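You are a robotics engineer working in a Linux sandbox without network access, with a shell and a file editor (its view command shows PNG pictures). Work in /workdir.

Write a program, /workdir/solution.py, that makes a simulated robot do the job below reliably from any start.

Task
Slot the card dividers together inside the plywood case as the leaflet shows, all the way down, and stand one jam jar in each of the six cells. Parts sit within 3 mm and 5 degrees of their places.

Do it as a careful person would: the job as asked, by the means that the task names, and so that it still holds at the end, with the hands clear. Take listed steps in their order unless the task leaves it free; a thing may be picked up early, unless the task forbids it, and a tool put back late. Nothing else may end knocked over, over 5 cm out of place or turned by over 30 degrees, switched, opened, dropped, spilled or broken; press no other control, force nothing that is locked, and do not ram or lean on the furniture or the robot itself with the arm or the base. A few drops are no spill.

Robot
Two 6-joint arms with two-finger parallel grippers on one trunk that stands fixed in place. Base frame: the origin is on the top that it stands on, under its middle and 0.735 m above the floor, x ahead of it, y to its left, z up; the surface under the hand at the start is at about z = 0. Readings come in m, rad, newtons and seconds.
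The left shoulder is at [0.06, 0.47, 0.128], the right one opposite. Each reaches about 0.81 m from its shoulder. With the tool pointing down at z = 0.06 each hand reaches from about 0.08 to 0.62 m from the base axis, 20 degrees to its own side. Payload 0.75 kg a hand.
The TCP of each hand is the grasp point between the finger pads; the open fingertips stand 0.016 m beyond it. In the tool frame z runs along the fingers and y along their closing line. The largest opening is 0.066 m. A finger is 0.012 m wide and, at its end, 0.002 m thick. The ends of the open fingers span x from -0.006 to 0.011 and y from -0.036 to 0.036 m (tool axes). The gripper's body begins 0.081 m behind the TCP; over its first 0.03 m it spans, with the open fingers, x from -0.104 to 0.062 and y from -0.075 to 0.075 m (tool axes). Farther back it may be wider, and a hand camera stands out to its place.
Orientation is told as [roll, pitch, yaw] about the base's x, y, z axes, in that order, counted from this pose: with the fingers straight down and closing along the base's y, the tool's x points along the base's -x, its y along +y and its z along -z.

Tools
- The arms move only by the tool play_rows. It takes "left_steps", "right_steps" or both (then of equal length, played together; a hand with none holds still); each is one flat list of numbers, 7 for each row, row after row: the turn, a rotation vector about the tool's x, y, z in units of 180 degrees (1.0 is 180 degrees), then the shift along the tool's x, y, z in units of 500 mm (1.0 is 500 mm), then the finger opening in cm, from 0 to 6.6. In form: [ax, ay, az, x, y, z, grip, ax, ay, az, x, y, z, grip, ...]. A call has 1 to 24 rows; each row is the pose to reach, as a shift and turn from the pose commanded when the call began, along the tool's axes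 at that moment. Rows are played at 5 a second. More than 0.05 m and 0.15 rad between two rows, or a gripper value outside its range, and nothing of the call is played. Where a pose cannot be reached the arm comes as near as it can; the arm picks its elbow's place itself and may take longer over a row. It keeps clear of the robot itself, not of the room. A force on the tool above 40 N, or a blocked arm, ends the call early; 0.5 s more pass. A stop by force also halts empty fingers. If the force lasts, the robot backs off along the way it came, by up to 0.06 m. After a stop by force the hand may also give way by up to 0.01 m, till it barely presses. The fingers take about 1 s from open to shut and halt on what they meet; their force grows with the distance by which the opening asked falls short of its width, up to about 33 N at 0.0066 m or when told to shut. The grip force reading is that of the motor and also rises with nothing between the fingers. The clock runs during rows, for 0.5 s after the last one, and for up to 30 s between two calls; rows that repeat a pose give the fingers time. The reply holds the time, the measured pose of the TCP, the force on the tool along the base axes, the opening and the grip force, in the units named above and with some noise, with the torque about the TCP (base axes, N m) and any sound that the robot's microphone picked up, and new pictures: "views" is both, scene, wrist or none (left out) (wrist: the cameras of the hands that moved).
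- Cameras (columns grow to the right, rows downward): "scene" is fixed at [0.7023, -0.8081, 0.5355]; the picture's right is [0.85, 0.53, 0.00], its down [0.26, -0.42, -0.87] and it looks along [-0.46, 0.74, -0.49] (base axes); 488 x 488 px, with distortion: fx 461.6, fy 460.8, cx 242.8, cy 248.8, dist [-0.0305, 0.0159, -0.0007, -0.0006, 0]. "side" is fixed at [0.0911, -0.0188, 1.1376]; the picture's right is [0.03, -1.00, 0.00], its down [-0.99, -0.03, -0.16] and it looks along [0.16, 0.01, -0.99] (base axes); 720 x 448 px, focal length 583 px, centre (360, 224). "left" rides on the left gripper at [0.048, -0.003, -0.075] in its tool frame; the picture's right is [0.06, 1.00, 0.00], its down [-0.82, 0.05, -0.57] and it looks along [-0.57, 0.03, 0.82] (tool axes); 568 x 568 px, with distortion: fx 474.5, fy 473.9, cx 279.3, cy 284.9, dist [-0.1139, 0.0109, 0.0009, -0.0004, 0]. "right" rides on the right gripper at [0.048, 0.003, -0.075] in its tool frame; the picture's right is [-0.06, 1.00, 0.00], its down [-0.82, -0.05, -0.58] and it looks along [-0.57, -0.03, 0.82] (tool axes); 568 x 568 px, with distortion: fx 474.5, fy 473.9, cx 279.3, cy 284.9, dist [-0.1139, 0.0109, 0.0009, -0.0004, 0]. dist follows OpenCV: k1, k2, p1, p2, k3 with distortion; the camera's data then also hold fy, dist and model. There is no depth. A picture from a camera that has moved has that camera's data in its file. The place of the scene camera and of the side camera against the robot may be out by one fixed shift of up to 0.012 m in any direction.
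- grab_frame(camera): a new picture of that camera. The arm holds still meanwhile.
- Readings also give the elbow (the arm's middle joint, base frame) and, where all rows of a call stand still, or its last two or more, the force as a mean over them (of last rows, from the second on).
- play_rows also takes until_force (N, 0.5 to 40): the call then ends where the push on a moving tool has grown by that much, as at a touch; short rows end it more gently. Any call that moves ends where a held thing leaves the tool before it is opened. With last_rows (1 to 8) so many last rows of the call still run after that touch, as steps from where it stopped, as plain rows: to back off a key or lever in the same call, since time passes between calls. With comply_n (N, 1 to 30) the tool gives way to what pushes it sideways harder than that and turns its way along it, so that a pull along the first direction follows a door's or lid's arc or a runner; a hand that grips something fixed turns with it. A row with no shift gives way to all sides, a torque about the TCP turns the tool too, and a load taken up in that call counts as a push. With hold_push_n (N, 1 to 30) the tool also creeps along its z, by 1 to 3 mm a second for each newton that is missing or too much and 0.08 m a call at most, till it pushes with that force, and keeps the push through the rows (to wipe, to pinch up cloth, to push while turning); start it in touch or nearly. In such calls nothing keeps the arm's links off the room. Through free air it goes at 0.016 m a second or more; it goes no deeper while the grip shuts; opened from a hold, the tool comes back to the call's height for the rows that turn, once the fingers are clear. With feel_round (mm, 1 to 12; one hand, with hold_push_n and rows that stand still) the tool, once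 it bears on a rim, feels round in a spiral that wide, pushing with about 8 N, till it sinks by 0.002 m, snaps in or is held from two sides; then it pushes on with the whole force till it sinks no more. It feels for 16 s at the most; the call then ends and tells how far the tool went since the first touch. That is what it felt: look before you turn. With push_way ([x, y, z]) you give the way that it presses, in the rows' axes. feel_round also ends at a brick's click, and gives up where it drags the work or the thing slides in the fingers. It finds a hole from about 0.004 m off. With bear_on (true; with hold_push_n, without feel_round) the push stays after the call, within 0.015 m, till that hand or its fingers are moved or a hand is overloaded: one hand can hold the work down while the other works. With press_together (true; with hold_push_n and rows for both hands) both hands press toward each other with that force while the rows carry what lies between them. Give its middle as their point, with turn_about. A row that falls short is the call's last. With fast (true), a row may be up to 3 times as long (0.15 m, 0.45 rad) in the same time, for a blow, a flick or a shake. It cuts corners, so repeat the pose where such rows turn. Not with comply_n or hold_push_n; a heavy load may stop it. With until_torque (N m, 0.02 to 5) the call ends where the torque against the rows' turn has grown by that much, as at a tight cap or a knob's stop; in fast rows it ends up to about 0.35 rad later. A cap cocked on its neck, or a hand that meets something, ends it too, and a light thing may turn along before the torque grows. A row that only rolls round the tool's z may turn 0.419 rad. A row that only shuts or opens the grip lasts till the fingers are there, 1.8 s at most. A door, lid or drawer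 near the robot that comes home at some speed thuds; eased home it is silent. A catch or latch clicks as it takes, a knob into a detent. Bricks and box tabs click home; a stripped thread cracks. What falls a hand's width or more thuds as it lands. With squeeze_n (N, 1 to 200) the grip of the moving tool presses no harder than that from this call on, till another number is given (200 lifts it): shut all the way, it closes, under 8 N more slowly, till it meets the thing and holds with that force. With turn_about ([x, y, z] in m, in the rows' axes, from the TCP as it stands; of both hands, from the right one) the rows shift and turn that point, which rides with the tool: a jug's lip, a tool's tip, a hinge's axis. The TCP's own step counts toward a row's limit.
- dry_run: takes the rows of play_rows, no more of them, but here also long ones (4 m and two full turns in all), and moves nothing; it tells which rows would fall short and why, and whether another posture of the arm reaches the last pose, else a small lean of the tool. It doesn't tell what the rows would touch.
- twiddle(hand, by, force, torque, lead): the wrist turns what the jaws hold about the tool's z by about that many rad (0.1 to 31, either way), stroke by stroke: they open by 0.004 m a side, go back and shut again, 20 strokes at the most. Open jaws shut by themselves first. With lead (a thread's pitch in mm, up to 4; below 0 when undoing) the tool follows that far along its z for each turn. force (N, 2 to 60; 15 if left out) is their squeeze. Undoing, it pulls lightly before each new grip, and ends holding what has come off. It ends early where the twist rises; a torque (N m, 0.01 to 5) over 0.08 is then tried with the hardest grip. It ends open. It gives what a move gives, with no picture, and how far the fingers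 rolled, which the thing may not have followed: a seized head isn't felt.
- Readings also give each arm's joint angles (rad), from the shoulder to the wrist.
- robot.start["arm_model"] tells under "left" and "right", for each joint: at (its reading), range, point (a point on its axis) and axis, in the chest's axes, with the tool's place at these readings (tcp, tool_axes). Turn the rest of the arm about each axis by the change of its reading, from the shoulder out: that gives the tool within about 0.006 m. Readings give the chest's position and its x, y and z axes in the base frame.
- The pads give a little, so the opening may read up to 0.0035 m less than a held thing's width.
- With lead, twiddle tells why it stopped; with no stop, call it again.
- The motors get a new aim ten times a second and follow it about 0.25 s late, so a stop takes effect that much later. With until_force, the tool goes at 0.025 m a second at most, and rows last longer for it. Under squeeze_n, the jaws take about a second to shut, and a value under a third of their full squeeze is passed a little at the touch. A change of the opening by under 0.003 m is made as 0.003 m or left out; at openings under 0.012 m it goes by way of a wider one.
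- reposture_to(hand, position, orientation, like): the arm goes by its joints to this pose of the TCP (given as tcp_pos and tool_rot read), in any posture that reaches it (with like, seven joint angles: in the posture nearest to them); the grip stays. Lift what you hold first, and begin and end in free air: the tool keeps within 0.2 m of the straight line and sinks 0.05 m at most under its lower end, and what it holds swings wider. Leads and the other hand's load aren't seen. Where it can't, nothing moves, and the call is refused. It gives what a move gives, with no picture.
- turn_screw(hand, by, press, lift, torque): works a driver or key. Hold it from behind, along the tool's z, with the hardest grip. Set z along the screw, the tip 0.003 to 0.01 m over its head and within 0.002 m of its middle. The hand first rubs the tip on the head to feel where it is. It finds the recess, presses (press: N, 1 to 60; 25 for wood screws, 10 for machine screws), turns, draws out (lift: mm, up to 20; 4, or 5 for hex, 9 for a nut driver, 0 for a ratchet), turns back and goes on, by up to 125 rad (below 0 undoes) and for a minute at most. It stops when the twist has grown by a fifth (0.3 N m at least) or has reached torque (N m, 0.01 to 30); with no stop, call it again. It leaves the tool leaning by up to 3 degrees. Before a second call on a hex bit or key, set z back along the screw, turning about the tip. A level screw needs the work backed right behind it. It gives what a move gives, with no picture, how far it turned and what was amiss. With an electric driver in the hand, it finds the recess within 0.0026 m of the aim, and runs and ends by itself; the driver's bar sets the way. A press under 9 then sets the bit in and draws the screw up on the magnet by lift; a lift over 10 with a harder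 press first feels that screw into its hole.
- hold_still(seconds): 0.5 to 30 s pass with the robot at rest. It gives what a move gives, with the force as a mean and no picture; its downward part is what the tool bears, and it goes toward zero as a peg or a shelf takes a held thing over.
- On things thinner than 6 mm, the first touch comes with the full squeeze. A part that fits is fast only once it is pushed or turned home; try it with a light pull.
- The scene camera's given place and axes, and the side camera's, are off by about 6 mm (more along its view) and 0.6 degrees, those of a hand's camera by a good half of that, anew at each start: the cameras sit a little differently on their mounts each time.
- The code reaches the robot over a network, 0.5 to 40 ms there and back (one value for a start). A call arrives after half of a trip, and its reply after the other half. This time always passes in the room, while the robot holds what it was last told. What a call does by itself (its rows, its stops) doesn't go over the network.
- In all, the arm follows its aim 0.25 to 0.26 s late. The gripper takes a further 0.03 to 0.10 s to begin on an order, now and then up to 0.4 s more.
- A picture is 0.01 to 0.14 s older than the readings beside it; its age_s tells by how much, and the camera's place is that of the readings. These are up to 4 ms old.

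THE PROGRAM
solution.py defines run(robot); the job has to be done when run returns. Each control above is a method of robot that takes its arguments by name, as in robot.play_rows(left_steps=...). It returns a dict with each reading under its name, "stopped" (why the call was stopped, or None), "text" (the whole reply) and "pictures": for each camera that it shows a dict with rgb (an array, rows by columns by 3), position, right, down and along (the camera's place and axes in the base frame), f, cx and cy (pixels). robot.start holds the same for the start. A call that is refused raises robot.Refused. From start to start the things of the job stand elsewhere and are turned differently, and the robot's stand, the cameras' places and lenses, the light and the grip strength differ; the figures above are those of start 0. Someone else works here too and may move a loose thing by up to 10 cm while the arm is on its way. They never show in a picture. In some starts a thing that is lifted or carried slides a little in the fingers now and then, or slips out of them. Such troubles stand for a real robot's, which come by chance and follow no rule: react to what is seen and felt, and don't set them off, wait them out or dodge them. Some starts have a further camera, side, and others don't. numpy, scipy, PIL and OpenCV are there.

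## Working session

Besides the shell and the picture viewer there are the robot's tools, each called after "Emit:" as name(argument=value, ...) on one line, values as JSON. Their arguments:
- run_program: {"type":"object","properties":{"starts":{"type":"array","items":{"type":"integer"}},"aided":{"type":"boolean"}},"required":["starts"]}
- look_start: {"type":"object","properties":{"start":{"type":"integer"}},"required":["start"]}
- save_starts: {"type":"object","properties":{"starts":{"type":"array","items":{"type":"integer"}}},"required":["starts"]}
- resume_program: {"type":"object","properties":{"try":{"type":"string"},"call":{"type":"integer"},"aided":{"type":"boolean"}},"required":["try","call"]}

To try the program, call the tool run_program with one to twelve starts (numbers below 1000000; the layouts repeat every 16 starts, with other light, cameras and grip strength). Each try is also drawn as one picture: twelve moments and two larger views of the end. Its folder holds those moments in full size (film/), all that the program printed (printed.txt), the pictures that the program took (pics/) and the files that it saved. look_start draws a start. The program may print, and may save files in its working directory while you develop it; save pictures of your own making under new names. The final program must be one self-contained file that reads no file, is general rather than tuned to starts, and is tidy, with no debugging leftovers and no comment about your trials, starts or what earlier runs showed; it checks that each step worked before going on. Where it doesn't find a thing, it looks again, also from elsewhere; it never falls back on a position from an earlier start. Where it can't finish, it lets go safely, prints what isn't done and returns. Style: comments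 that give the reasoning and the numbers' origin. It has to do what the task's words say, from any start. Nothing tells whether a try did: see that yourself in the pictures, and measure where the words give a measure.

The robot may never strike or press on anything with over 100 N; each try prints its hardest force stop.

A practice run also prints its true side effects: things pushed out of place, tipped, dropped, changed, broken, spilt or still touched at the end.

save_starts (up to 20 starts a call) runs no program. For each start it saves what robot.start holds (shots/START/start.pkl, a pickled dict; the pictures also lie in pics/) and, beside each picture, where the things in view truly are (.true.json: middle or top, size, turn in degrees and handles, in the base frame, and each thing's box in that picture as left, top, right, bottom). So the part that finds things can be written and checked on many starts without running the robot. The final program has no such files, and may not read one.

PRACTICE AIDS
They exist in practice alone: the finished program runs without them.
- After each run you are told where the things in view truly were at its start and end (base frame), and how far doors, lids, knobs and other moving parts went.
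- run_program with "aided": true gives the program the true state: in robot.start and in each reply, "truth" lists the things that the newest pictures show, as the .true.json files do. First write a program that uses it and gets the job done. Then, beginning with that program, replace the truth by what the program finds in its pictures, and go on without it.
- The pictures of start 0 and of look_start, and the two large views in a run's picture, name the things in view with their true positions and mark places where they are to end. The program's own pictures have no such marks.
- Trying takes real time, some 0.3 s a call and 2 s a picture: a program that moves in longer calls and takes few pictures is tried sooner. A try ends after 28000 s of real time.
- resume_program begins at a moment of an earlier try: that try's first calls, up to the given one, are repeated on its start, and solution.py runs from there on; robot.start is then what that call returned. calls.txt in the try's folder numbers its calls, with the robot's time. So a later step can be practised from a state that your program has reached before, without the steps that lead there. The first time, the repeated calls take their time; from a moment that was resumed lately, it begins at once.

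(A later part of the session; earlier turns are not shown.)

View /workdir/dev/v.png

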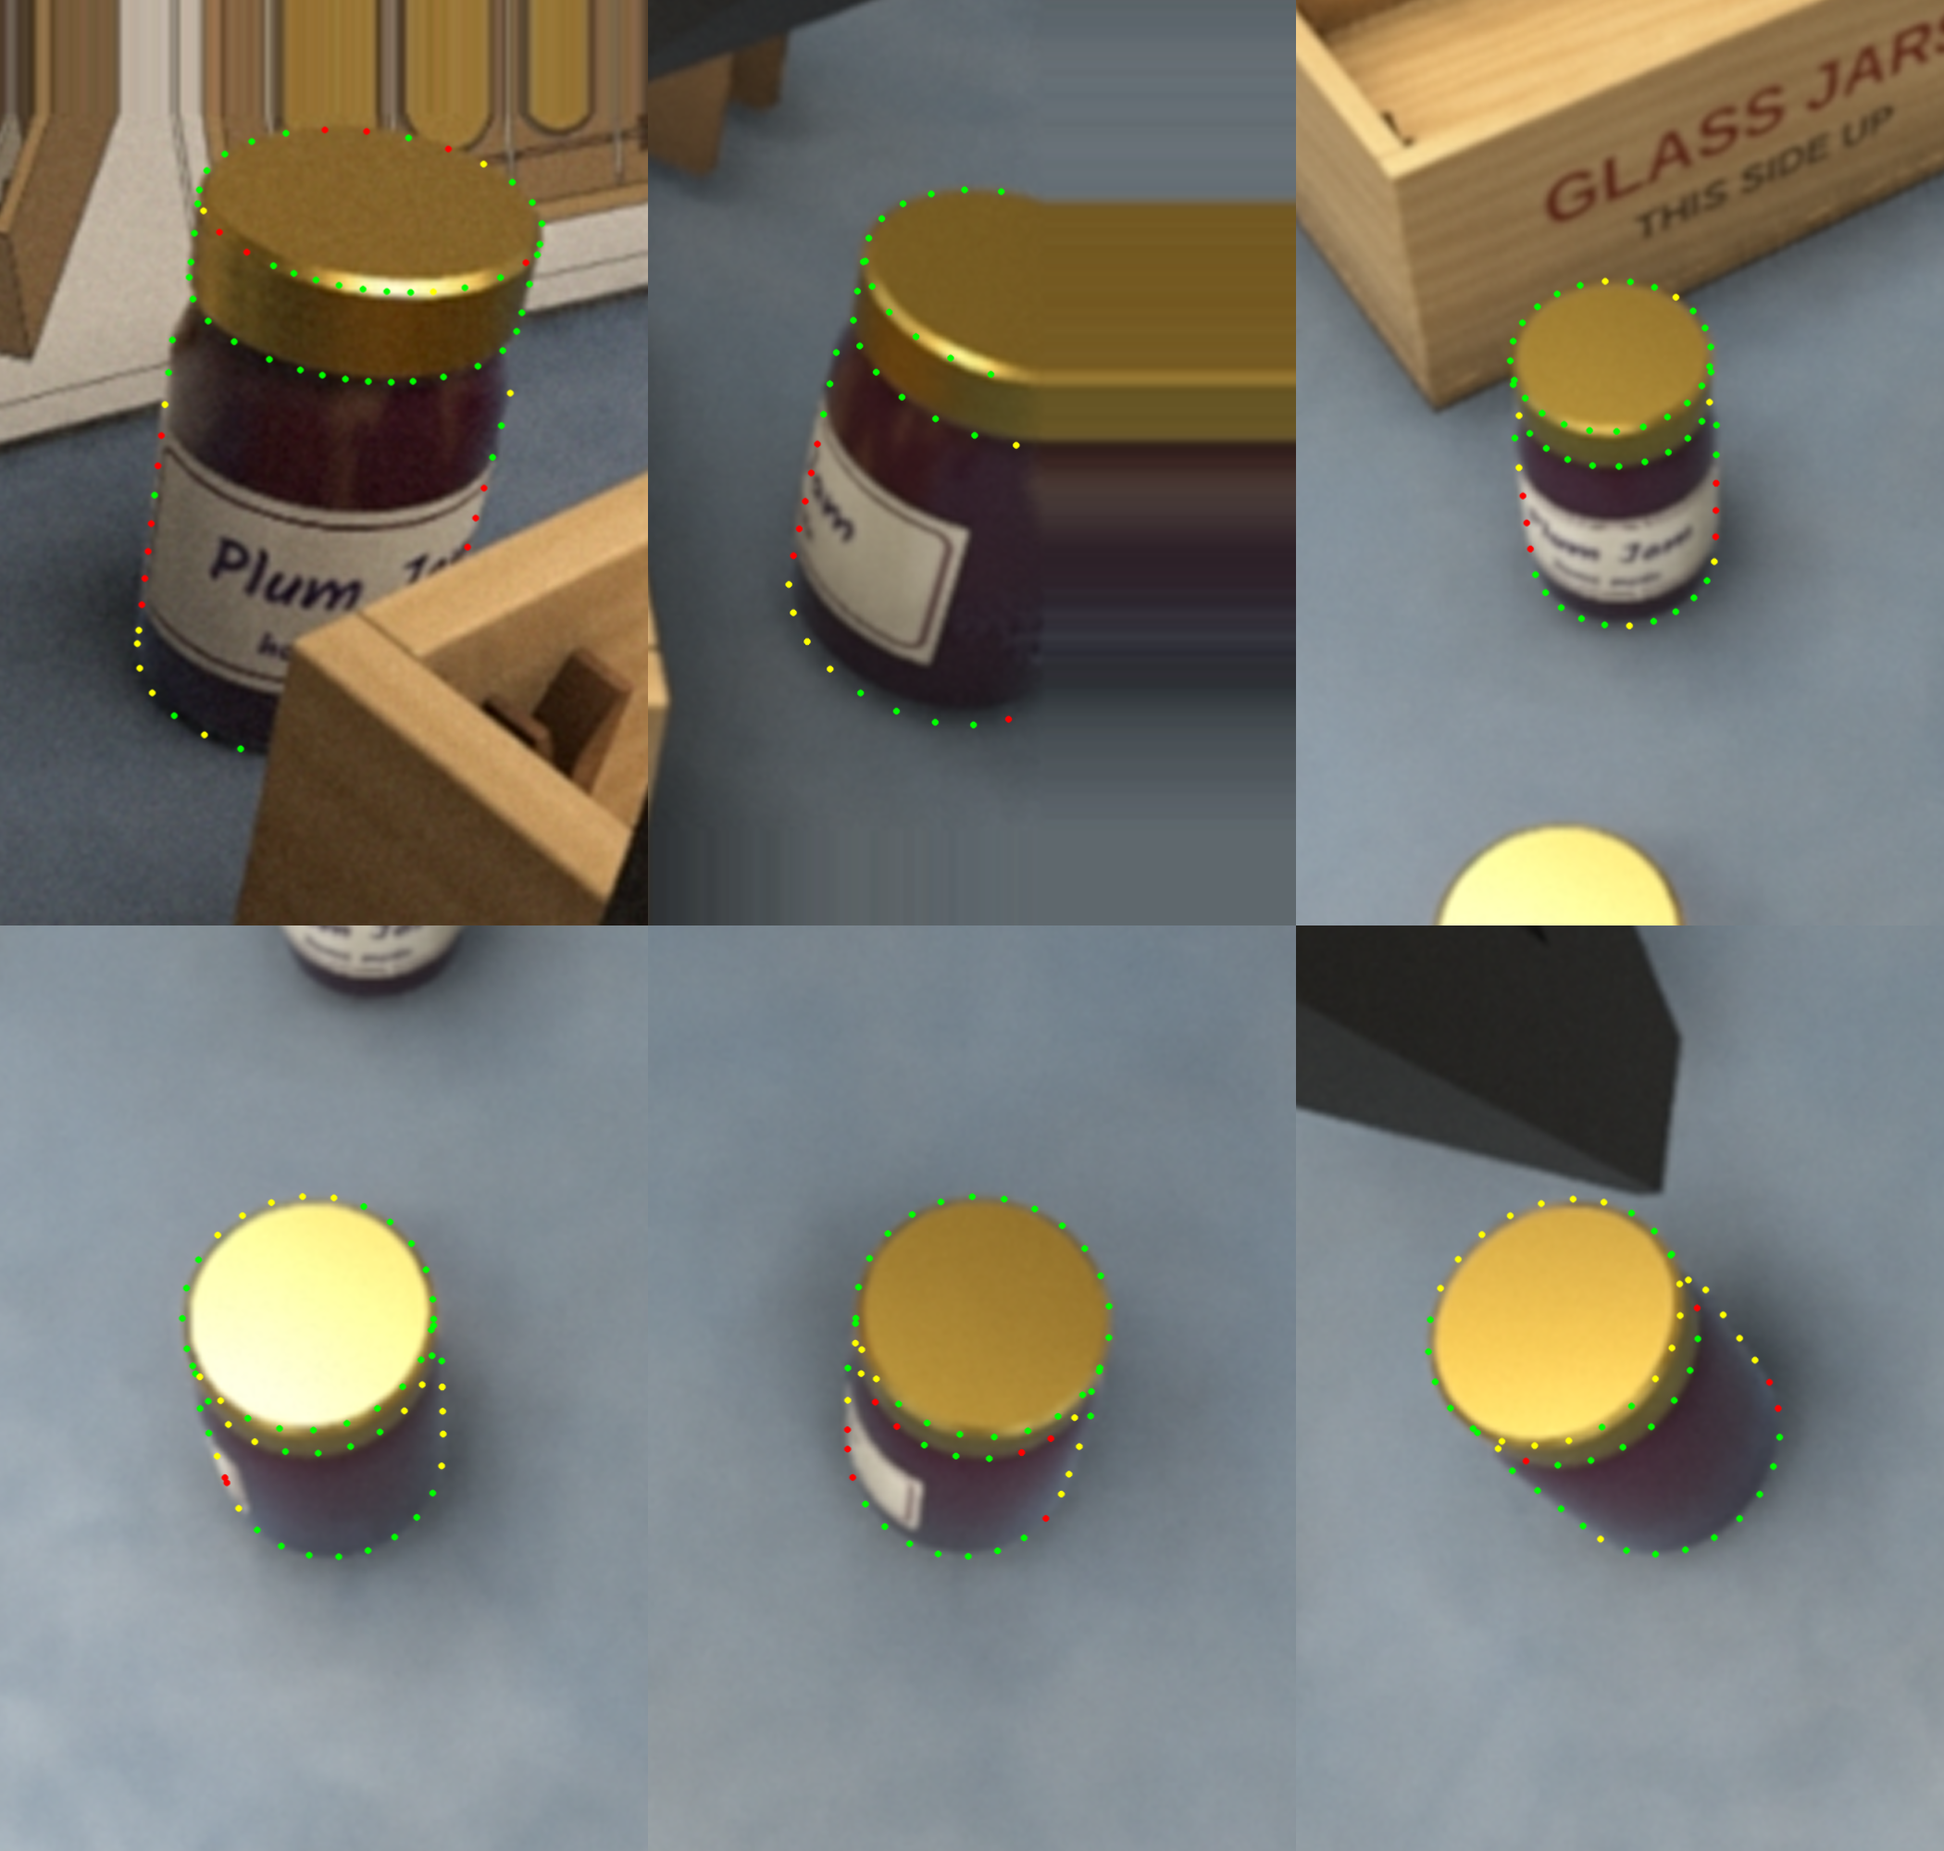

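```bash
cd /workdir; ls; ls runs; wc -l src/*.py dev/*.py
```

```text
dev
pics
runs
shots
solution.py
src
start0
002_start0
003_start3
004_start27
004_start6
004_start9
005_start9
006_start3
006_start8
    83 src/p0_head.py
   194 src/p1_shapes.py
   233 src/p2_vision.py
    94 src/p3_world.py
   199 src/p4_arm.py
    92 src/p5_room.py
   138 src/p6_eyes.py
    66 src/p7_plan.py
   116 src/p8_job.py
    32 dev/base0.py
     6 dev/build.py
     8 dev/calls.py
    50 dev/dbg.py
    16 dev/e1.py
    40 dev/ex1.py
    37 dev/ex2.py
    28 dev/ex3.py
  1215 dev/lib.py
    16 dev/shapefit.py
    12 dev/show.py
    22 dev/summ.py
    15 dev/sv.py
    11 dev/t1.py
    19 dev/t10.py
    11 dev/t11.py
     5 dev/t12.py
    31 dev/t13.py
    14 dev/t14.py
    24 dev/t2.py
    36 dev/t3.py
    31 dev/t4.py
    11 dev/t5.py
    12 dev/t6.py
    31 dev/t7.py
     4 dev/t8.py
    35 dev/t9.py
    38 dev/util.py
   155 dev/vis0.py
  3180 total
```

```bash
cd /workdir; cat src/p0_head.py src/p1_shapes.py
```

```text
"""Slot the card dividers together in the plywood case and stand a jam jar in each cell.

The leaflet's order: three long dividers, slots up, into the guides on the case's end walls;
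four cross dividers, slots down, across them; then the six jars.

The lead-ins leave about 4 mm for error, while the arms' readings are off by degrees. So the
program fits edge models of the things to the hand cameras' pictures, and one Kalman filter
estimates the things' places together with each arm's joint offsets and camera seat.
Lengths are in m and angles in rad throughout.
"""
import itertools

import cv2
import numpy as np
from numpy.linalg import norm
from scipy.spatial import ConvexHull
from scipy.spatial.transform import Rotation


class Trouble(Exception):
    """A step did not work out."""


# ---------------------------------------------------------------- poses (4 x 4 matrices)

X, Y, Z = np.eye(3)
FINGERS_DOWN = np.diag([-1.0, 1.0, -1.0])    # the tool's axes at roll = pitch = yaw = 0


def pose(R=np.eye(3), p=(0, 0, 0)):
    T = np.eye(4)
    T[:3, :3], T[:3, 3] = R, p
    return T


def inv(T):
    return pose(T[:3, :3].T, -T[:3, :3].T @ T[:3, 3])


def turn(vector):
    return cv2.Rodrigues(np.asarray(vector, float))[0]


def carry(T, points):
    return points @ T[:3, :3].T + T[:3, 3]


def upright(x, y, yaw=0.0, z=0.0):
    return pose(turn(yaw * Z), (x, y, z))


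def raised(T, dz):
    return pose(p=dz * Z) @ T


def heading(T):
    return np.arctan2(T[1, 0], T[0, 0])


def wrap(angle):
    return (angle + np.pi) % (2 * np.pi) - np.pi


def step(v):
    """The pose for a six-vector of shift and turn."""
    return pose(turn(v[3:]), v[:3])


def unstep(T):
    return np.r_[T[:3, 3], Rotation.from_matrix(T[:3, :3]).as_rotvec()]


def adjoint(T):
    """Takes a small shift and turn from the axes of T to those that T is given in."""
    R = T[:3, :3]
    return np.block([[R, np.cross(T[:3, 3], R.T).T], [np.zeros((3, 3)), R]])


def tool_axes(yaw, lean=0.0, roll=0.0):
    """The robot's roll, pitch, yaw. A positive lean points the fingers away from the camera."""
    return turn(yaw * Z) @ turn(-lean * Y) @ turn(roll * X) @ FINGERS_DOWN


# ---------------------------------------------------------------- what the things look like

# Sizes as measured in close-up pictures. Each thing's origin is the middle of its underside.
CASE_X, CASE_Y, RIM = 0.124, 0.093, 0.099    # half length, half width, height
PLY = 0.009                                  # walls and floor
PITCH = 0.062                                # of guides, slots and cells
GUIDE_TOP = 0.086
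CARD_H, CARD_T = 0.066, 0.003
RACK_PITCH, RACK_FLOOR, RACK_TOP = 0.036, 0.008, 0.024
JAR_R, LID_R, JAR_H, LID_H = 0.027, 0.0255, 0.088, 0.014
TIP, OPEN = 0.016, 0.066                     # fingertips beyond the TCP; the widest opening

# Colours of lit top faces. Only their ratios count, so a camera's colour cast drops out.
TABLE, WOOD, GUIDE, RACK = (90, 105, 128), (215, 168, 112), (125, 80, 48), (90, 58, 42)
BROWN, WHITE, GOLD, JAM = (170, 122, 80), (210, 200, 185), (190, 145, 40), (70, 30, 50)
BLACK = (45, 45, 45)


def oblong(xs, ys, z):
    return [(xs[0], ys[0], z), (xs[1], ys[0], z), (xs[1], ys[1], z), (xs[0], ys[1], z)]


class Shape:
    """A rigid thing made of convex pieces and upright drums, each of one colour."""

    def __init__(self):
        self.pieces, self.drums, self.edges, self.skin = [], [], [], []

    def hull(self, points, colour=BLACK, spacing=0.01):
        """Also keeps points along its edges and across its faces, to check clearances with."""
        hull = ConvexHull(points)
        planes = hull.equations[np.unique(hull.equations.round(6) + 0.0, axis=0, return_index=True)[1]]
        self.pieces.append((planes, colour))
        self.skin.append(np.mean(points, 0))
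        for i, j in {pair for face in hull.simplices for pair in itertools.combinations(sorted(face), 2)}:
            self.skin += list(np.linspace(points[i], points[j], int(norm(points[i] - points[j]) / spacing) + 2))
        return self

    def loft(self, sections, colour, edged=True):
        """A convex piece through some outlines with the same number of corners."""
        sections = np.array(sections, float)
        self.hull(sections.reshape(-1, 3), colour, 0.02)
        if edged:
            for ends in (sections, np.roll(sections, 1, 1)), (sections[:-1], sections[1:]):
                self.edges += list(np.stack(ends, 2).reshape(-1, 2, 3))

    def box(self, xs, ys, zs, colour, edged=True):
        self.loft([oblong(xs, ys, z) for z in zs], colour, edged)

    def drum(self, radius, low, high, colour=BLACK, rings=(), flanks=False):
        """rings: the heights at which round edges show sharply; flanks: whether its sides do."""
        self.drums.append((radius, low, high, colour, flanks))
        self.skin.append((low + high) / 2 * Z)
        for angle in np.arange(24) * np.pi / 12:
            out, along = turn(angle * Z).T[:2] * radius
            self.skin += [out + low * Z, out + high * Z]
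            self.edges += [(out + z * Z - 0.13 * along, out + z * Z + 0.13 * along) for z in rings]
        return self

    def finish(self):
        self.skin = np.unique(np.round(self.skin, 5), axis=0)
        self.low, self.high = self.skin.min(0) - 1e-5, self.skin.max(0) + 1e-5
        self.edges = np.reshape(self.edges, (-1, 2, 3))
        if self.pieces:
            most = max(len(p) for p, _ in self.pieces)
            self.planes = np.array([np.resize(p, (most, 4)) for p, _ in self.pieces])
            self.colours = np.array([c for _, c in self.pieces], float)
        return self

    def gap(self, points, most):
        """How near the points come, if nearer than most. Off a corner it tells somewhat less."""
        points = points[((points > self.low - most) & (points < self.high + most)).all(1)]
        if self.pieces and len(points):
            most = min(most, (self.planes[..., :3] @ points.T + self.planes[..., 3:]).max(1).min())
        for radius, low, high, _, _ in self.drums:
            x, y, z = points.T
            most = np.max([np.hypot(x, y) - radius, z - high, low - z], 0).min(initial=most)
        return most

    def outline(self, eye):
        """Its edges, with the drums' flanks as they are seen from the eye."""
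        flanks = []
        for radius, low, high, _, shown in self.drums:
            if shown and np.hypot(*eye[:2]) > 1.2 * radius:
                for sign in (-1, 1):
                    a = np.arctan2(eye[1], eye[0]) + sign * np.arccos(radius / np.hypot(*eye[:2]))
                    flanks.append([(radius * np.cos(a), radius * np.sin(a), z) for z in (low, high)])
        return np.concatenate([self.edges, np.reshape(flanks, (-1, 2, 3))])

    def hit(self, eye, rays):
        """For each ray: where it meets the thing (inf if not), and the normal and colour there."""
        reach, normal, colour = np.full(len(rays), np.inf), np.zeros(rays.shape), np.zeros(rays.shape)
        rays = np.where(np.abs(rays) < 1e-12, 1e-12, rays)
        a, b = (self.low - eye) / rays, (self.high - eye) / rays
        near = np.flatnonzero(np.maximum(np.minimum(a, b).max(1), 0) < np.maximum(a, b).min(1))
        rays, every = rays[near], np.arange(len(near))

        def keep(t, n, c):
            first = t < reach[near]
            reach[near[first]], normal[near[first]] = t[first], n[first]
            colour[near[first]] = np.broadcast_to(c, n.shape)[first]

        if self.pieces and len(near):
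            normals = self.planes[..., :3]
            slope = (rays @ normals.reshape(-1, 3).T).reshape(len(rays), *normals.shape[:2])
            t = -(self.planes[..., 3] + normals @ eye + 1e-5) / np.where(slope == 0, 1e-12, slope)
            entries = np.where(slope < 0, t, -np.inf)
            entry = entries.max(2)
            entry[(entry > np.where(slope >= 0, t, np.inf).min(2)) | (entry < 0)] = np.inf
            piece = entry.argmin(1)
            keep(entry[every, piece], normals[piece, entries[every, piece].argmax(1)], self.colours[piece])
        for radius, low, high, paint, _ in self.drums:
            square, mid = (rays[:, :2] ** 2).sum(1), -rays[:, :2] @ eye[:2]
            root = mid ** 2 - square * (eye[:2] @ eye[:2] - (radius - 5e-5) ** 2)
            half = np.sqrt(np.maximum(root, 0))
            ends = np.sort((np.array([low, high]) - eye[2]) / rays[:, 2:], axis=1)
            flank = (mid - half) / square
            t = np.maximum(flank, ends[:, 0])
            n = np.where((flank > ends[:, 0])[:, None], (eye + t[:, None] * rays) * (1, 1, 0) / radius, Z)
            keep(np.where((root > 0) & (t > 0) & (t < np.minimum((mid + half) / square, ends[:, 1])), t, np.inf),
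                 n, paint)
        return reach, normal, colour


def case_shape():
    shape, x, y = Shape(), CASE_X - PLY, CASE_Y - PLY
    shape.box((-x, x), (-y, y), (0, PLY), WOOD)
    rib = (0.008, 0.0019, PLY), (0.008, 0.0019, 0.079), (0.003, 0.007, GUIDE_TOP)    # depth, half the gap, height
    for s in (-1, 1):
        shape.box((-CASE_X, CASE_X), (s * y, s * CASE_Y), (0, RIM), WOOD)
        shape.box((s * x, s * CASE_X), (-y, y), (0, RIM), WOOD)
        for at in (-PITCH, 0, PITCH):    # a guide: two ribs that taper at the top, and the wall in their shade
            for side in (-1, 1):
                shape.loft([oblong((s * x, s * (x - deep)), (at + side * half, at + side * 0.008), z)
                            for deep, half, z in rib], GUIDE)
            shape.box((s * (x - 1e-4), s * x), (at - 0.002, at + 0.002), (PLY, 0.079), RACK, False)
    return shape.finish()


def card_shape(half, slots, colour, slots_up):
    """Slots are 4 mm wide and go half way; each tooth's corners are cut by 3 x 6 mm."""
    shape, top, root = Shape(), CARD_H, 0.0325
    lefts = [-half] + list((np.arange(slots) - (slots - 1) / 2) * PITCH + 0.002)
    teeth = [[(a, root), (a, top - 0.006), (a + 0.003, top), (-b - 0.003, top), (-b, top - 0.006), (-b, root)]
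             for a, b in zip(lefts, lefts[::-1])]
    spine = [(0.003 - half, 0), (half - 0.003, 0), (half, 0.003), (half, root), (-half, root), (-half, 0.003)]
    for outline in teeth + [spine]:
        shape.loft([[(x, y, z if slots_up else top - z) for x, z in outline] for y in (-CARD_T / 2, CARD_T / 2)], colour)
    return shape.finish()


def rack_shape(half, cards):
    """A plate with ribs, which leave a 4 mm groove for each divider."""
    shape, ys = Shape(), (np.arange(cards) - (cards - 1) / 2) * RACK_PITCH
    end = ys[-1] + 0.022
    shape.box((-half, half), (-end, end), (0, RACK_FLOOR), RACK)
    for a, b in zip([-end, *(ys + 0.002)], [*(ys - 0.002), end]):
        shape.box((-half, half), (a, b), (RACK_FLOOR, RACK_TOP), RACK)
    return shape.finish()


def jar_shape(r=JAR_R, lid=LID_R, H=JAR_H, lh=LID_H, foot=0.002, neck=0.066):
    shape = Shape().drum(r, foot, neck, JAM, [foot], True).drum(lid - 0.002, neck, H - lh, JAM)
    return shape.drum(lid, H - lh, H, GOLD, [H - lh, H], True).finish()


def block(xs, ys, zs):
    return np.array(list(itertools.product(xs, ys, zs)), float)


def finger_shape(side):
    """In the tool's axes, when shut. It is 2 mm thick at its tip and flares out by 35 degrees."""
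    blade = np.r_[block((-0.006, 0.006), (0, 0.002), (TIP,)), block((-0.033, 0.008), (0.006, 0.03), (-0.044,)),
                  [(0.006, 0.031, -0.024)]]
    bracket = block((-0.033, 0.008), (0.012, 0.062), (-0.024, -0.08))
    return Shape().hull(blade * (1, side, 1), spacing=0.004).hull(bracket * (1, side, 1), spacing=0.015).finish()


def solid(*blocks):
    shape = Shape()
    for spans in blocks:
        shape.hull(block(*spans), spacing=0.025)
    return shape.finish()


FINGERS = finger_shape(-1), finger_shape(1)
PALM = solid(((-0.04, 0.025), (-0.075, 0.075), (-0.078, -0.115)),     # the fingers' rail
             ((-0.112, -0.04), (-0.024, 0.024), (-0.083, -0.14)),     # the housing in front
             ((0.025, 0.066), (-0.016, 0.016), (-0.07, -0.11)),       # the camera
             ((-0.04, 0.04), (-0.04, 0.04), (-0.115, -0.23)))         # the wrist
UPPER_ARM = solid(((-0.03, 0.09), (-0.055, 0.055), (0, 0.33)))
FOREARM = solid(((-0.035, 0.035), (-0.05, 0.05), (0, 0.32)))
MAST = Shape().drum(0.055, 0, 0.06).drum(0.045, 0.06, 0.13).drum(0.03, 0.13, 1.0).finish()
PEDESTAL = Shape().drum(0.11, 0, 0.025).drum(0.07, 0.025, 0.16).finish()
```

```bash
cd /workdir; cat src/p2_vision.py src/p3_world.py
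```

```text
# ---------------------------------------------------------------- matching shapes to pictures

class View:
    """One picture of a hand camera. Points are in the camera's axes (right, down, along)."""

    def __init__(self, picture, arm):
        self.arm, self.rgb = arm, picture["rgb"]
        self.f = np.array([picture["f"], picture.get("fy", picture["f"])])
        self.centre = np.array([picture["cx"], picture["cy"]])
        self.dist = np.array(picture.get("dist", np.zeros(5)), float)
        self.image = cv2.GaussianBlur(self.rgb.astype(np.float32), (0, 0), 0.8)    # evens the grain
        self.size = np.array(self.rgb.shape[1::-1])
        self.free = self.own = np.ones(self.rgb.shape[:2], bool)

    def pixels(self, points):
        depth = np.maximum(points[..., 2], 1e-3)
        x, y = points[..., 0] / depth, points[..., 1] / depth
        k1, k2, p1, p2 = self.dist[:4]
        rr = np.minimum(x * x + y * y, 2.0)    # the polynomial holds no farther out
        g = 1 + rr * (k1 + rr * k2)
        return self.centre + self.f * np.stack([x * g + 2 * p1 * x * y + p2 * (rr + 2 * x * x),
                                                y * g + p1 * (rr + 2 * y * y) + 2 * p2 * x * y], -1)

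    def rays(self, pixels):
        rays = np.ones(pixels.shape[:-1] + (3,))
        rays[..., :2] = (pixels - self.centre) / self.f
        for _ in range(5):
            rays[..., :2] += (pixels - self.pixels(rays)) / self.f
        return rays

    def colours(self, pixels, image=None):
        grid = pixels.astype(np.float32)
        return cv2.remap(self.image if image is None else image, grid[..., 0], grid[..., 1],
                         cv2.INTER_LINEAR, borderMode=cv2.BORDER_REPLICATE)

    def shows(self, pixels):
        inside = ((pixels > 4) & (pixels < self.size - 5)).all(-1)
        u, v = np.moveaxis((pixels * inside[..., None]).astype(int), -1, 0)
        return inside & self.free[v, u]

    def blank_out(self, hands, margin):
        """Marks what the hands hide; hands are (shape, pose in the camera's axes)."""
        grid = np.stack(np.meshgrid(*[np.arange(3.5, n, 8) for n in self.size]), -1)
        rays = self.rays(grid).reshape(-1, 3)
        hidden = np.any([np.isfinite(shape.hit(inv(T)[:3, 3], rays @ T[:3, :3])[0]) for shape, T in hands], 0)
        hidden = cv2.resize(hidden.reshape(grid.shape[:2]).astype(np.uint8), None, fx=8, fy=8,
                            interpolation=cv2.INTER_NEAREST)
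        hidden = cv2.resize(hidden, tuple(map(int, self.size)), interpolation=cv2.INTER_NEAREST)
        self.free = self.free & (cv2.distanceTransform(1 - hidden, cv2.DIST_L2, 3) > margin)

    def slopes(self, points, normals):
        """Pixels moved along the normals for a small shift and turn of the points."""
        shift = np.stack([((self.pixels(points + 1e-6 * e) - self.pixels(points)) * normals).sum(1)
                          for e in (X, Y, Z)], 1) * 1e6
        return np.c_[shift, np.cross(points, shift)]


def cast(scene, camera, rays):
    """Depth, colour and share of light along a camera's rays. The light comes mainly from above:
    upright faces show a little over half as bright as level ones."""
    eye, rays = camera[:3, 3], rays @ camera[:3, :3].T
    depth = eye[2] / np.maximum(-rays[:, 2], 1e-3)
    colour, light = np.tile(np.array(TABLE, float), (len(rays), 1)), np.ones(len(rays))
    for shape, T in scene:
        R = T[:3, :3]
        reach, normal, paint = shape.hit((eye - T[:3, 3]) @ R, rays @ R)
        first = reach < depth
        depth[first], colour[first] = reach[first], paint[first]
        light[first] = 0.58 + 0.42 * np.maximum(normal[first] @ R[2], 0)
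    return depth, colour, light


class Marks:
    """Points on the edges that some shapes should show in a picture, 7 pixels apart.

    parts: (shape, pose) in the axes of what is tracked; seen: these axes in the camera's;
    camera and scene, in the base frame, tell what hides an edge and what lies behind it.
    """

    def __init__(self, view, parts, seen, camera, scene):
        self.view = view
        edges = np.concatenate([carry(seen @ T, shape.outline(inv(seen @ T)[:3, 3])) for shape, T in parts])
        start, along = edges[:, 0], edges[:, 1] - edges[:, 0]
        middle = start + along / 2
        length = norm(np.cross(along, middle), axis=1) / np.maximum((middle ** 2).sum(1), 0.005)
        count = np.clip(np.rint(length * view.f[0] / 7).astype(int), 1, 90) * (length * view.f[0] > 4)
        edge = np.repeat(np.arange(len(edges)), count)
        part = (np.arange(len(edge)) - (np.cumsum(count) - count)[edge] + 0.5) / count[edge]
        points = start[edge] + along[edge] * part[:, None]
        keep = np.flatnonzero((points[:, 2] > 0.03) & view.shows(view.pixels(points)))
        keep = keep[(1 - cast(scene, camera, points[keep])[0]) * points[keep, 2] < 0.0004]
        at = view.pixels(points[keep])
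        tangent = view.pixels(points[keep] + 1e-3 * along[edge[keep]]) - at
        normal = tangent[:, ::-1] * (-1, 1) / (norm(tangent, axis=1, keepdims=True) + 1e-12)
        ahead, behind = (cast(scene, camera, view.rays(at + s * 1.5 * normal)) for s in (1, -1))
        lighter = np.log(ahead[2] / behind[2])
        contrast = np.log(ahead[1] / behind[1]) + lighter[:, None]
        # Shade can turn a step in brightness round, unless it is large or that from a top to its side.
        # Then the hue has to tell, or else a step of either sign counts, where one face hides another.
        bright, apart = contrast.mean(1), np.abs(ahead[0] - behind[0]) > 0.008
        sure = (np.abs(bright) > 0.48) | (bright * lighter > 0.1) & ~apart
        contrast -= (bright * ~sure)[:, None]
        either = norm(contrast, axis=1) < 0.2
        contrast[either] = 1
        clear = ~either | apart
        self.edge, self.part = edge[keep[clear]], part[keep[clear]]
        self.points, self.normals, self.either = carry(inv(seen), points[keep[clear]]), normal[clear], either[clear]
        self.contrast = (contrast / norm(contrast, axis=1, keepdims=True))[clear]

    def __len__(self):
        return len(self.points)

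    def profiles(self, seen, reach):
        """How much the colour changes the expected way, at half-pixel steps across each edge."""
        offsets = np.arange(-2 * int(reach) - 3, 2 * int(reach) + 4) / 2
        at = self.view.pixels(carry(seen, self.points))
        line = at[:, None] + offsets[:, None] * self.normals[:, None]
        tangent = (self.normals[:, ::-1] * (1, -1))[:, None]
        colour = sum(self.view.colours(line + k * tangent) for k in (-1.5, 0, 1.5)) / 3
        change, level = colour[:, 4:] - colour[:, :-4], cv2.blur(colour, (9, 1))[:, 2:-2] + 12
        # The edge lies where the plain change peaks; its strength is the change over the brightness.
        plain = (change / level.mean(1, keepdims=True) * self.contrast[:, None]).sum(2)
        strength = (change / level * self.contrast[:, None]).sum(2) * self.view.shows(line[:, 2:-2])
        plain[self.either], strength[self.either] = np.abs(plain[self.either]), np.abs(strength[self.either])
        return at, offsets[2:-2], plain, strength

    def match(self, seen, reach):
        """Pairs each point with the likeliest edge within reach pixels."""
        at, offsets, plain, strength = self.profiles(seen, reach)
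        before, here, after = plain[:, :-2], plain[:, 1:-1], plain[:, 2:]
        peak = (here >= before) & (here > after) & (strength[:, 1:-1] > 0.07)    # above the wood's grain
        merit = peak * np.sqrt(np.abs(strength[:, 1:-1])) * np.exp(-0.7 * (offsets[1:-1] / reach) ** 2)
        best = np.arange(len(at)), merit.argmax(1)
        fine = 0.25 * (before - after)[best] / np.minimum((before - 2 * here + after)[best], -1e-9)
        self.found = merit[best] > 0
        self.targets = at + (self.found * (offsets[1:-1][best[1]] + fine))[:, None] * self.normals

    def misses(self, seen):
        return ((self.targets - self.view.pixels(carry(seen, self.points))) * self.normals).sum(1)

    def noise(self, seen):
        """Half a pixel, and a quarter of a millimetre for rounded edges."""
        return np.hypot(0.5, 0.00025 * self.view.f[0] / carry(seen, self.points)[:, 2])

    def weigh(self, seen, slack=1.5):
        # Neighbours on an edge share their error, so ten of them count as one measurement.
        noise = self.noise(seen)
        self.weights = self.found / noise ** 2 / 10 / (1 + (self.misses(seen) / noise / slack) ** 2)

    def normal_equations(self, seen):
        slopes = self.view.slopes(carry(seen, self.points), self.normals)
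        return slopes.T @ (slopes * self.weights[:, None]), slopes.T @ (self.weights * self.misses(seen))

    def agreeing(self, seen):
        return self.found & (np.abs(self.misses(seen)) < 2 * self.noise(seen))


def align(marks_at, seen, spread):
    """Moves a thing's pose in the camera's axes till its edges lie on the picture's.

    spread is the covariance of the first guess. Random trials within it, drawn ever closer
    round the best ones, keep the fit from settling on a neighbouring, parallel edge.
    Returns the pose and its marks, or None if too little of the thing is in view.
    """
    marks, guess, rng = marks_at(seen), seen, np.random.default_rng(0)
    if len(marks) < 12:
        return None
    stiffness = np.linalg.inv(spread)
    slopes = marks.view.slopes(carry(seen, marks.points), marks.normals)
    searched = np.linalg.inv(stiffness + slopes.T @ slopes / len(marks) / 6.0 ** 2)    # 6 pixels at most
    blur = np.sqrt(np.mean((slopes @ searched * slopes).sum(1)))
    if blur > 1:
        _, offsets, _, strength = marks.profiles(seen, min(4 * blur + 3, 36))
        strength, mean = np.clip(strength, -0.1, 0.25).astype(np.float32), np.zeros(6)
        for shrink in (1.3, 0.7, 0.4, 0.2, 0.1):
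            trials = mean + shrink * rng.standard_normal((600, 6)) @ np.linalg.cholesky(searched).T
            trials[0] = mean
            soft = cv2.GaussianBlur(strength, (0, 1), max(0.6 * shrink * blur, 1))
            column = np.clip(np.rint(2 * (trials @ slopes.T - offsets[0])).astype(int), 0, len(offsets) - 1)
            score = soft[np.arange(len(marks)), column].sum(1) - 0.1 * (trials @ stiffness * trials).sum(1)
            mean = trials[score.argmax()]
        seen = step(mean) @ seen
    for reach in ((6, 4, 3) if blur > 3 else (4, 3)):
        if blur > 1 or reach == 3:
            marks = marks_at(seen)
            if len(marks) < 12:
                return None
        marks.match(seen, reach)
        for _ in range(3):
            marks.weigh(seen, reach / 2)
            information, pull = marks.normal_equations(seen)
            away = unstep(seen @ inv(guess))
            seen = step(np.linalg.solve(information + stiffness, pull - stiffness @ away)) @ seen
    return seen, marks


def candidates(view, camera, parts, middle, radius, yaws, count, blur):
    """Likely (x, y, yaw) of an upright thing within radius of middle, the best first.

    The picture is laid flat at the height of the thing's top, where its top faces show in their
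    true size, and brighter in red than the blue table and the shaded faces round them.
    """
    cell = 0.002
    top = max(carry(T, shape.high)[2] for shape, T in parts)
    half = int(max(np.hypot(*carry(T, np.array([s.low, s.high]))[:, :2].T).max() for s, T in parts) / cell) + 8
    ticks = np.arange(-half - int(radius / cell), half + int(radius / cell) + 1) * cell
    xs, ys = np.meshgrid(middle[0] + ticks, middle[1] + ticks)
    points = carry(inv(camera), np.stack([xs, ys, np.full(xs.shape, top)], -1))
    at = view.pixels(points)
    shown = cv2.erode((view.shows(at) & (points[..., 2] > 0.03)).astype(np.uint8), np.ones((3, 3), np.uint8))

    def gradient(image):
        image = cv2.GaussianBlur(image, (0, 0), 0.7)
        return np.stack([cv2.Sobel(image, cv2.CV_32F, 1, 0), cv2.Sobel(image, cv2.CV_32F, 0, 1)], -1) / 8

    red = gradient(view.colours(at, np.log(cv2.GaussianBlur(view.image[..., 0], (0, 0), 1.0) + 12)))
    red *= (shown / np.hypot(norm(red, axis=2), 0.08))[..., None]    # strong edges count alike
    red = cv2.GaussianBlur(red, (0, 0), blur / cell)
    grid = np.stack(np.meshgrid(*[np.arange(-half, half + 1) * cell] * 2), -1).reshape(-1, 2)
    rays, eye = np.c_[grid, np.full(len(grid), -10.0)], np.array([0, 0, top + 10.0])
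    face = np.any([shape.hit(carry(inv(T), eye), rays @ T[:3, :3])[0] < 1.0001 for shape, T in parts], 0)
    face = face.reshape(2 * half + 1, -1).astype(np.float32)
    best = which = None
    for yaw in yaws:
        turned = cv2.warpAffine(face, cv2.getRotationMatrix2D((half, half), -np.degrees(yaw), 1), face.shape)
        score = cv2.matchTemplate(red, gradient(turned), cv2.TM_CCORR)
        which = np.full(score.shape, yaw) if best is None else np.where(score > best, yaw, which)
        best = score if best is None else np.maximum(score, best)
    rows, columns = np.nonzero((best == cv2.dilate(best, np.ones((9, 9), np.uint8))) & (best > 0.25 * best.max()))
    order = np.argsort(-best[rows, columns])[:count]
    return [(xs[0, c + half], ys[r + half, 0], which[r, c]) for r, c in zip(rows[order], columns[order])]


# ---------------------------------------------------------------- the estimate of where all is

class Belief:
    """Kalman filter over the errors of all poses and calibrations. Each owner has a block of it,
    a pose() or more, and nudge() to take up a correction."""

    def __init__(self):
        self.covariance, self.blocks = np.zeros((0, 0)), {}

    def reset(self, owner, sigmas):
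        if owner not in self.blocks:
            self.blocks[owner] = slice(len(self.covariance), len(self.covariance) + len(sigmas))
            self.covariance = np.pad(self.covariance, (0, len(sigmas)))
        self.fade(self.blocks[owner], 0, sigmas)

    def fade(self, block, kept, sigmas):
        self.covariance[block] *= kept
        self.covariance[:, block] *= kept
        self.covariance[block, block] += np.diag(np.square(sigmas))

    def loosen(self, owner, sigmas):
        self.fade(self.blocks[owner], 1, sigmas)

    def effects(self, owner, columns):
        """6 x n matrix: how the state's errors shift and turn something, in the base frame."""
        matrix = np.zeros((6, len(self.covariance)))
        matrix[:, self.blocks[owner]] = columns
        return matrix

    def relative(self, arm, thing, q=None):
        """The thing's pose in the axes of the arm's camera, and how the state's errors move it there."""
        back = inv(arm.camera(q))
        return back @ thing.pose(), adjoint(back) @ (thing.effects() - arm.effects(q, camera=True))

    def spread(self, arm, thing, q=None):
        effects = self.relative(arm, thing, q)[1]
        return effects @ self.covariance @ effects.T + 1e-12 * np.eye(6)

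    def surprise(self, arm, thing, fit):
        """Squared Mahalanobis distance of a fitted pose from the expected one."""
        away = unstep(fit.seen @ inv(self.relative(arm, thing)[0]))
        information = fit.marks.normal_equations(fit.seen)[0]
        return away @ information @ np.linalg.solve(np.eye(6) + self.spread(arm, thing) @ information, away)

    def fuse(self, arm, thing, marks):
        total = np.zeros(len(self.covariance))
        for _ in range(3):    # iterated, since the first corrections are far from linear
            seen, effects = self.relative(arm, thing)
            information, pull = marks.normal_equations(seen)
            shared = self.covariance @ effects.T
            gain = shared @ np.linalg.inv(np.eye(6) + information @ effects @ shared)
            change = gain @ (pull + information @ effects @ total) - total
            for owner, block in self.blocks.items():
                owner.nudge(change[block])
            total += change
        self.covariance -= gain @ information @ shared.T
        self.covariance = (self.covariance + self.covariance.T) / 2


def sigmas(shift, turns):
    return np.r_[np.broadcast_to(shift, 3), np.broadcast_to(turns, 3)]


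def on_table(shift, yaw):
    return sigmas((shift, shift, 0.0002), (0.0005, 0.0005, yaw))


class Thing:
    """A thing of the job. It rides on its holder: the table (None), another thing, or an arm."""

    def __init__(self, belief, name, shape, marks_needed):
        self.belief, self.name, self.shape, self.marks_needed = belief, name, shape, marks_needed
        self.round = bool(shape.drums)
        self.holder = self.local = None

    def put(self, holder, local, doubt):
        self.holder, self.local = holder, local
        self.belief.reset(self, doubt)

    def known(self):
        return self.local is not None and (not isinstance(self.holder, Thing) or self.holder.known())

    def pose(self):
        return self.local if self.holder is None else self.holder.pose() @ self.local

    def effects(self):
        own = self.belief.effects(self, adjoint(self.pose()))
        return own if self.holder is None else own + self.holder.effects()

    def nudge(self, change):
        if self.local is not None:
            self.local = self.local @ step(change)
```

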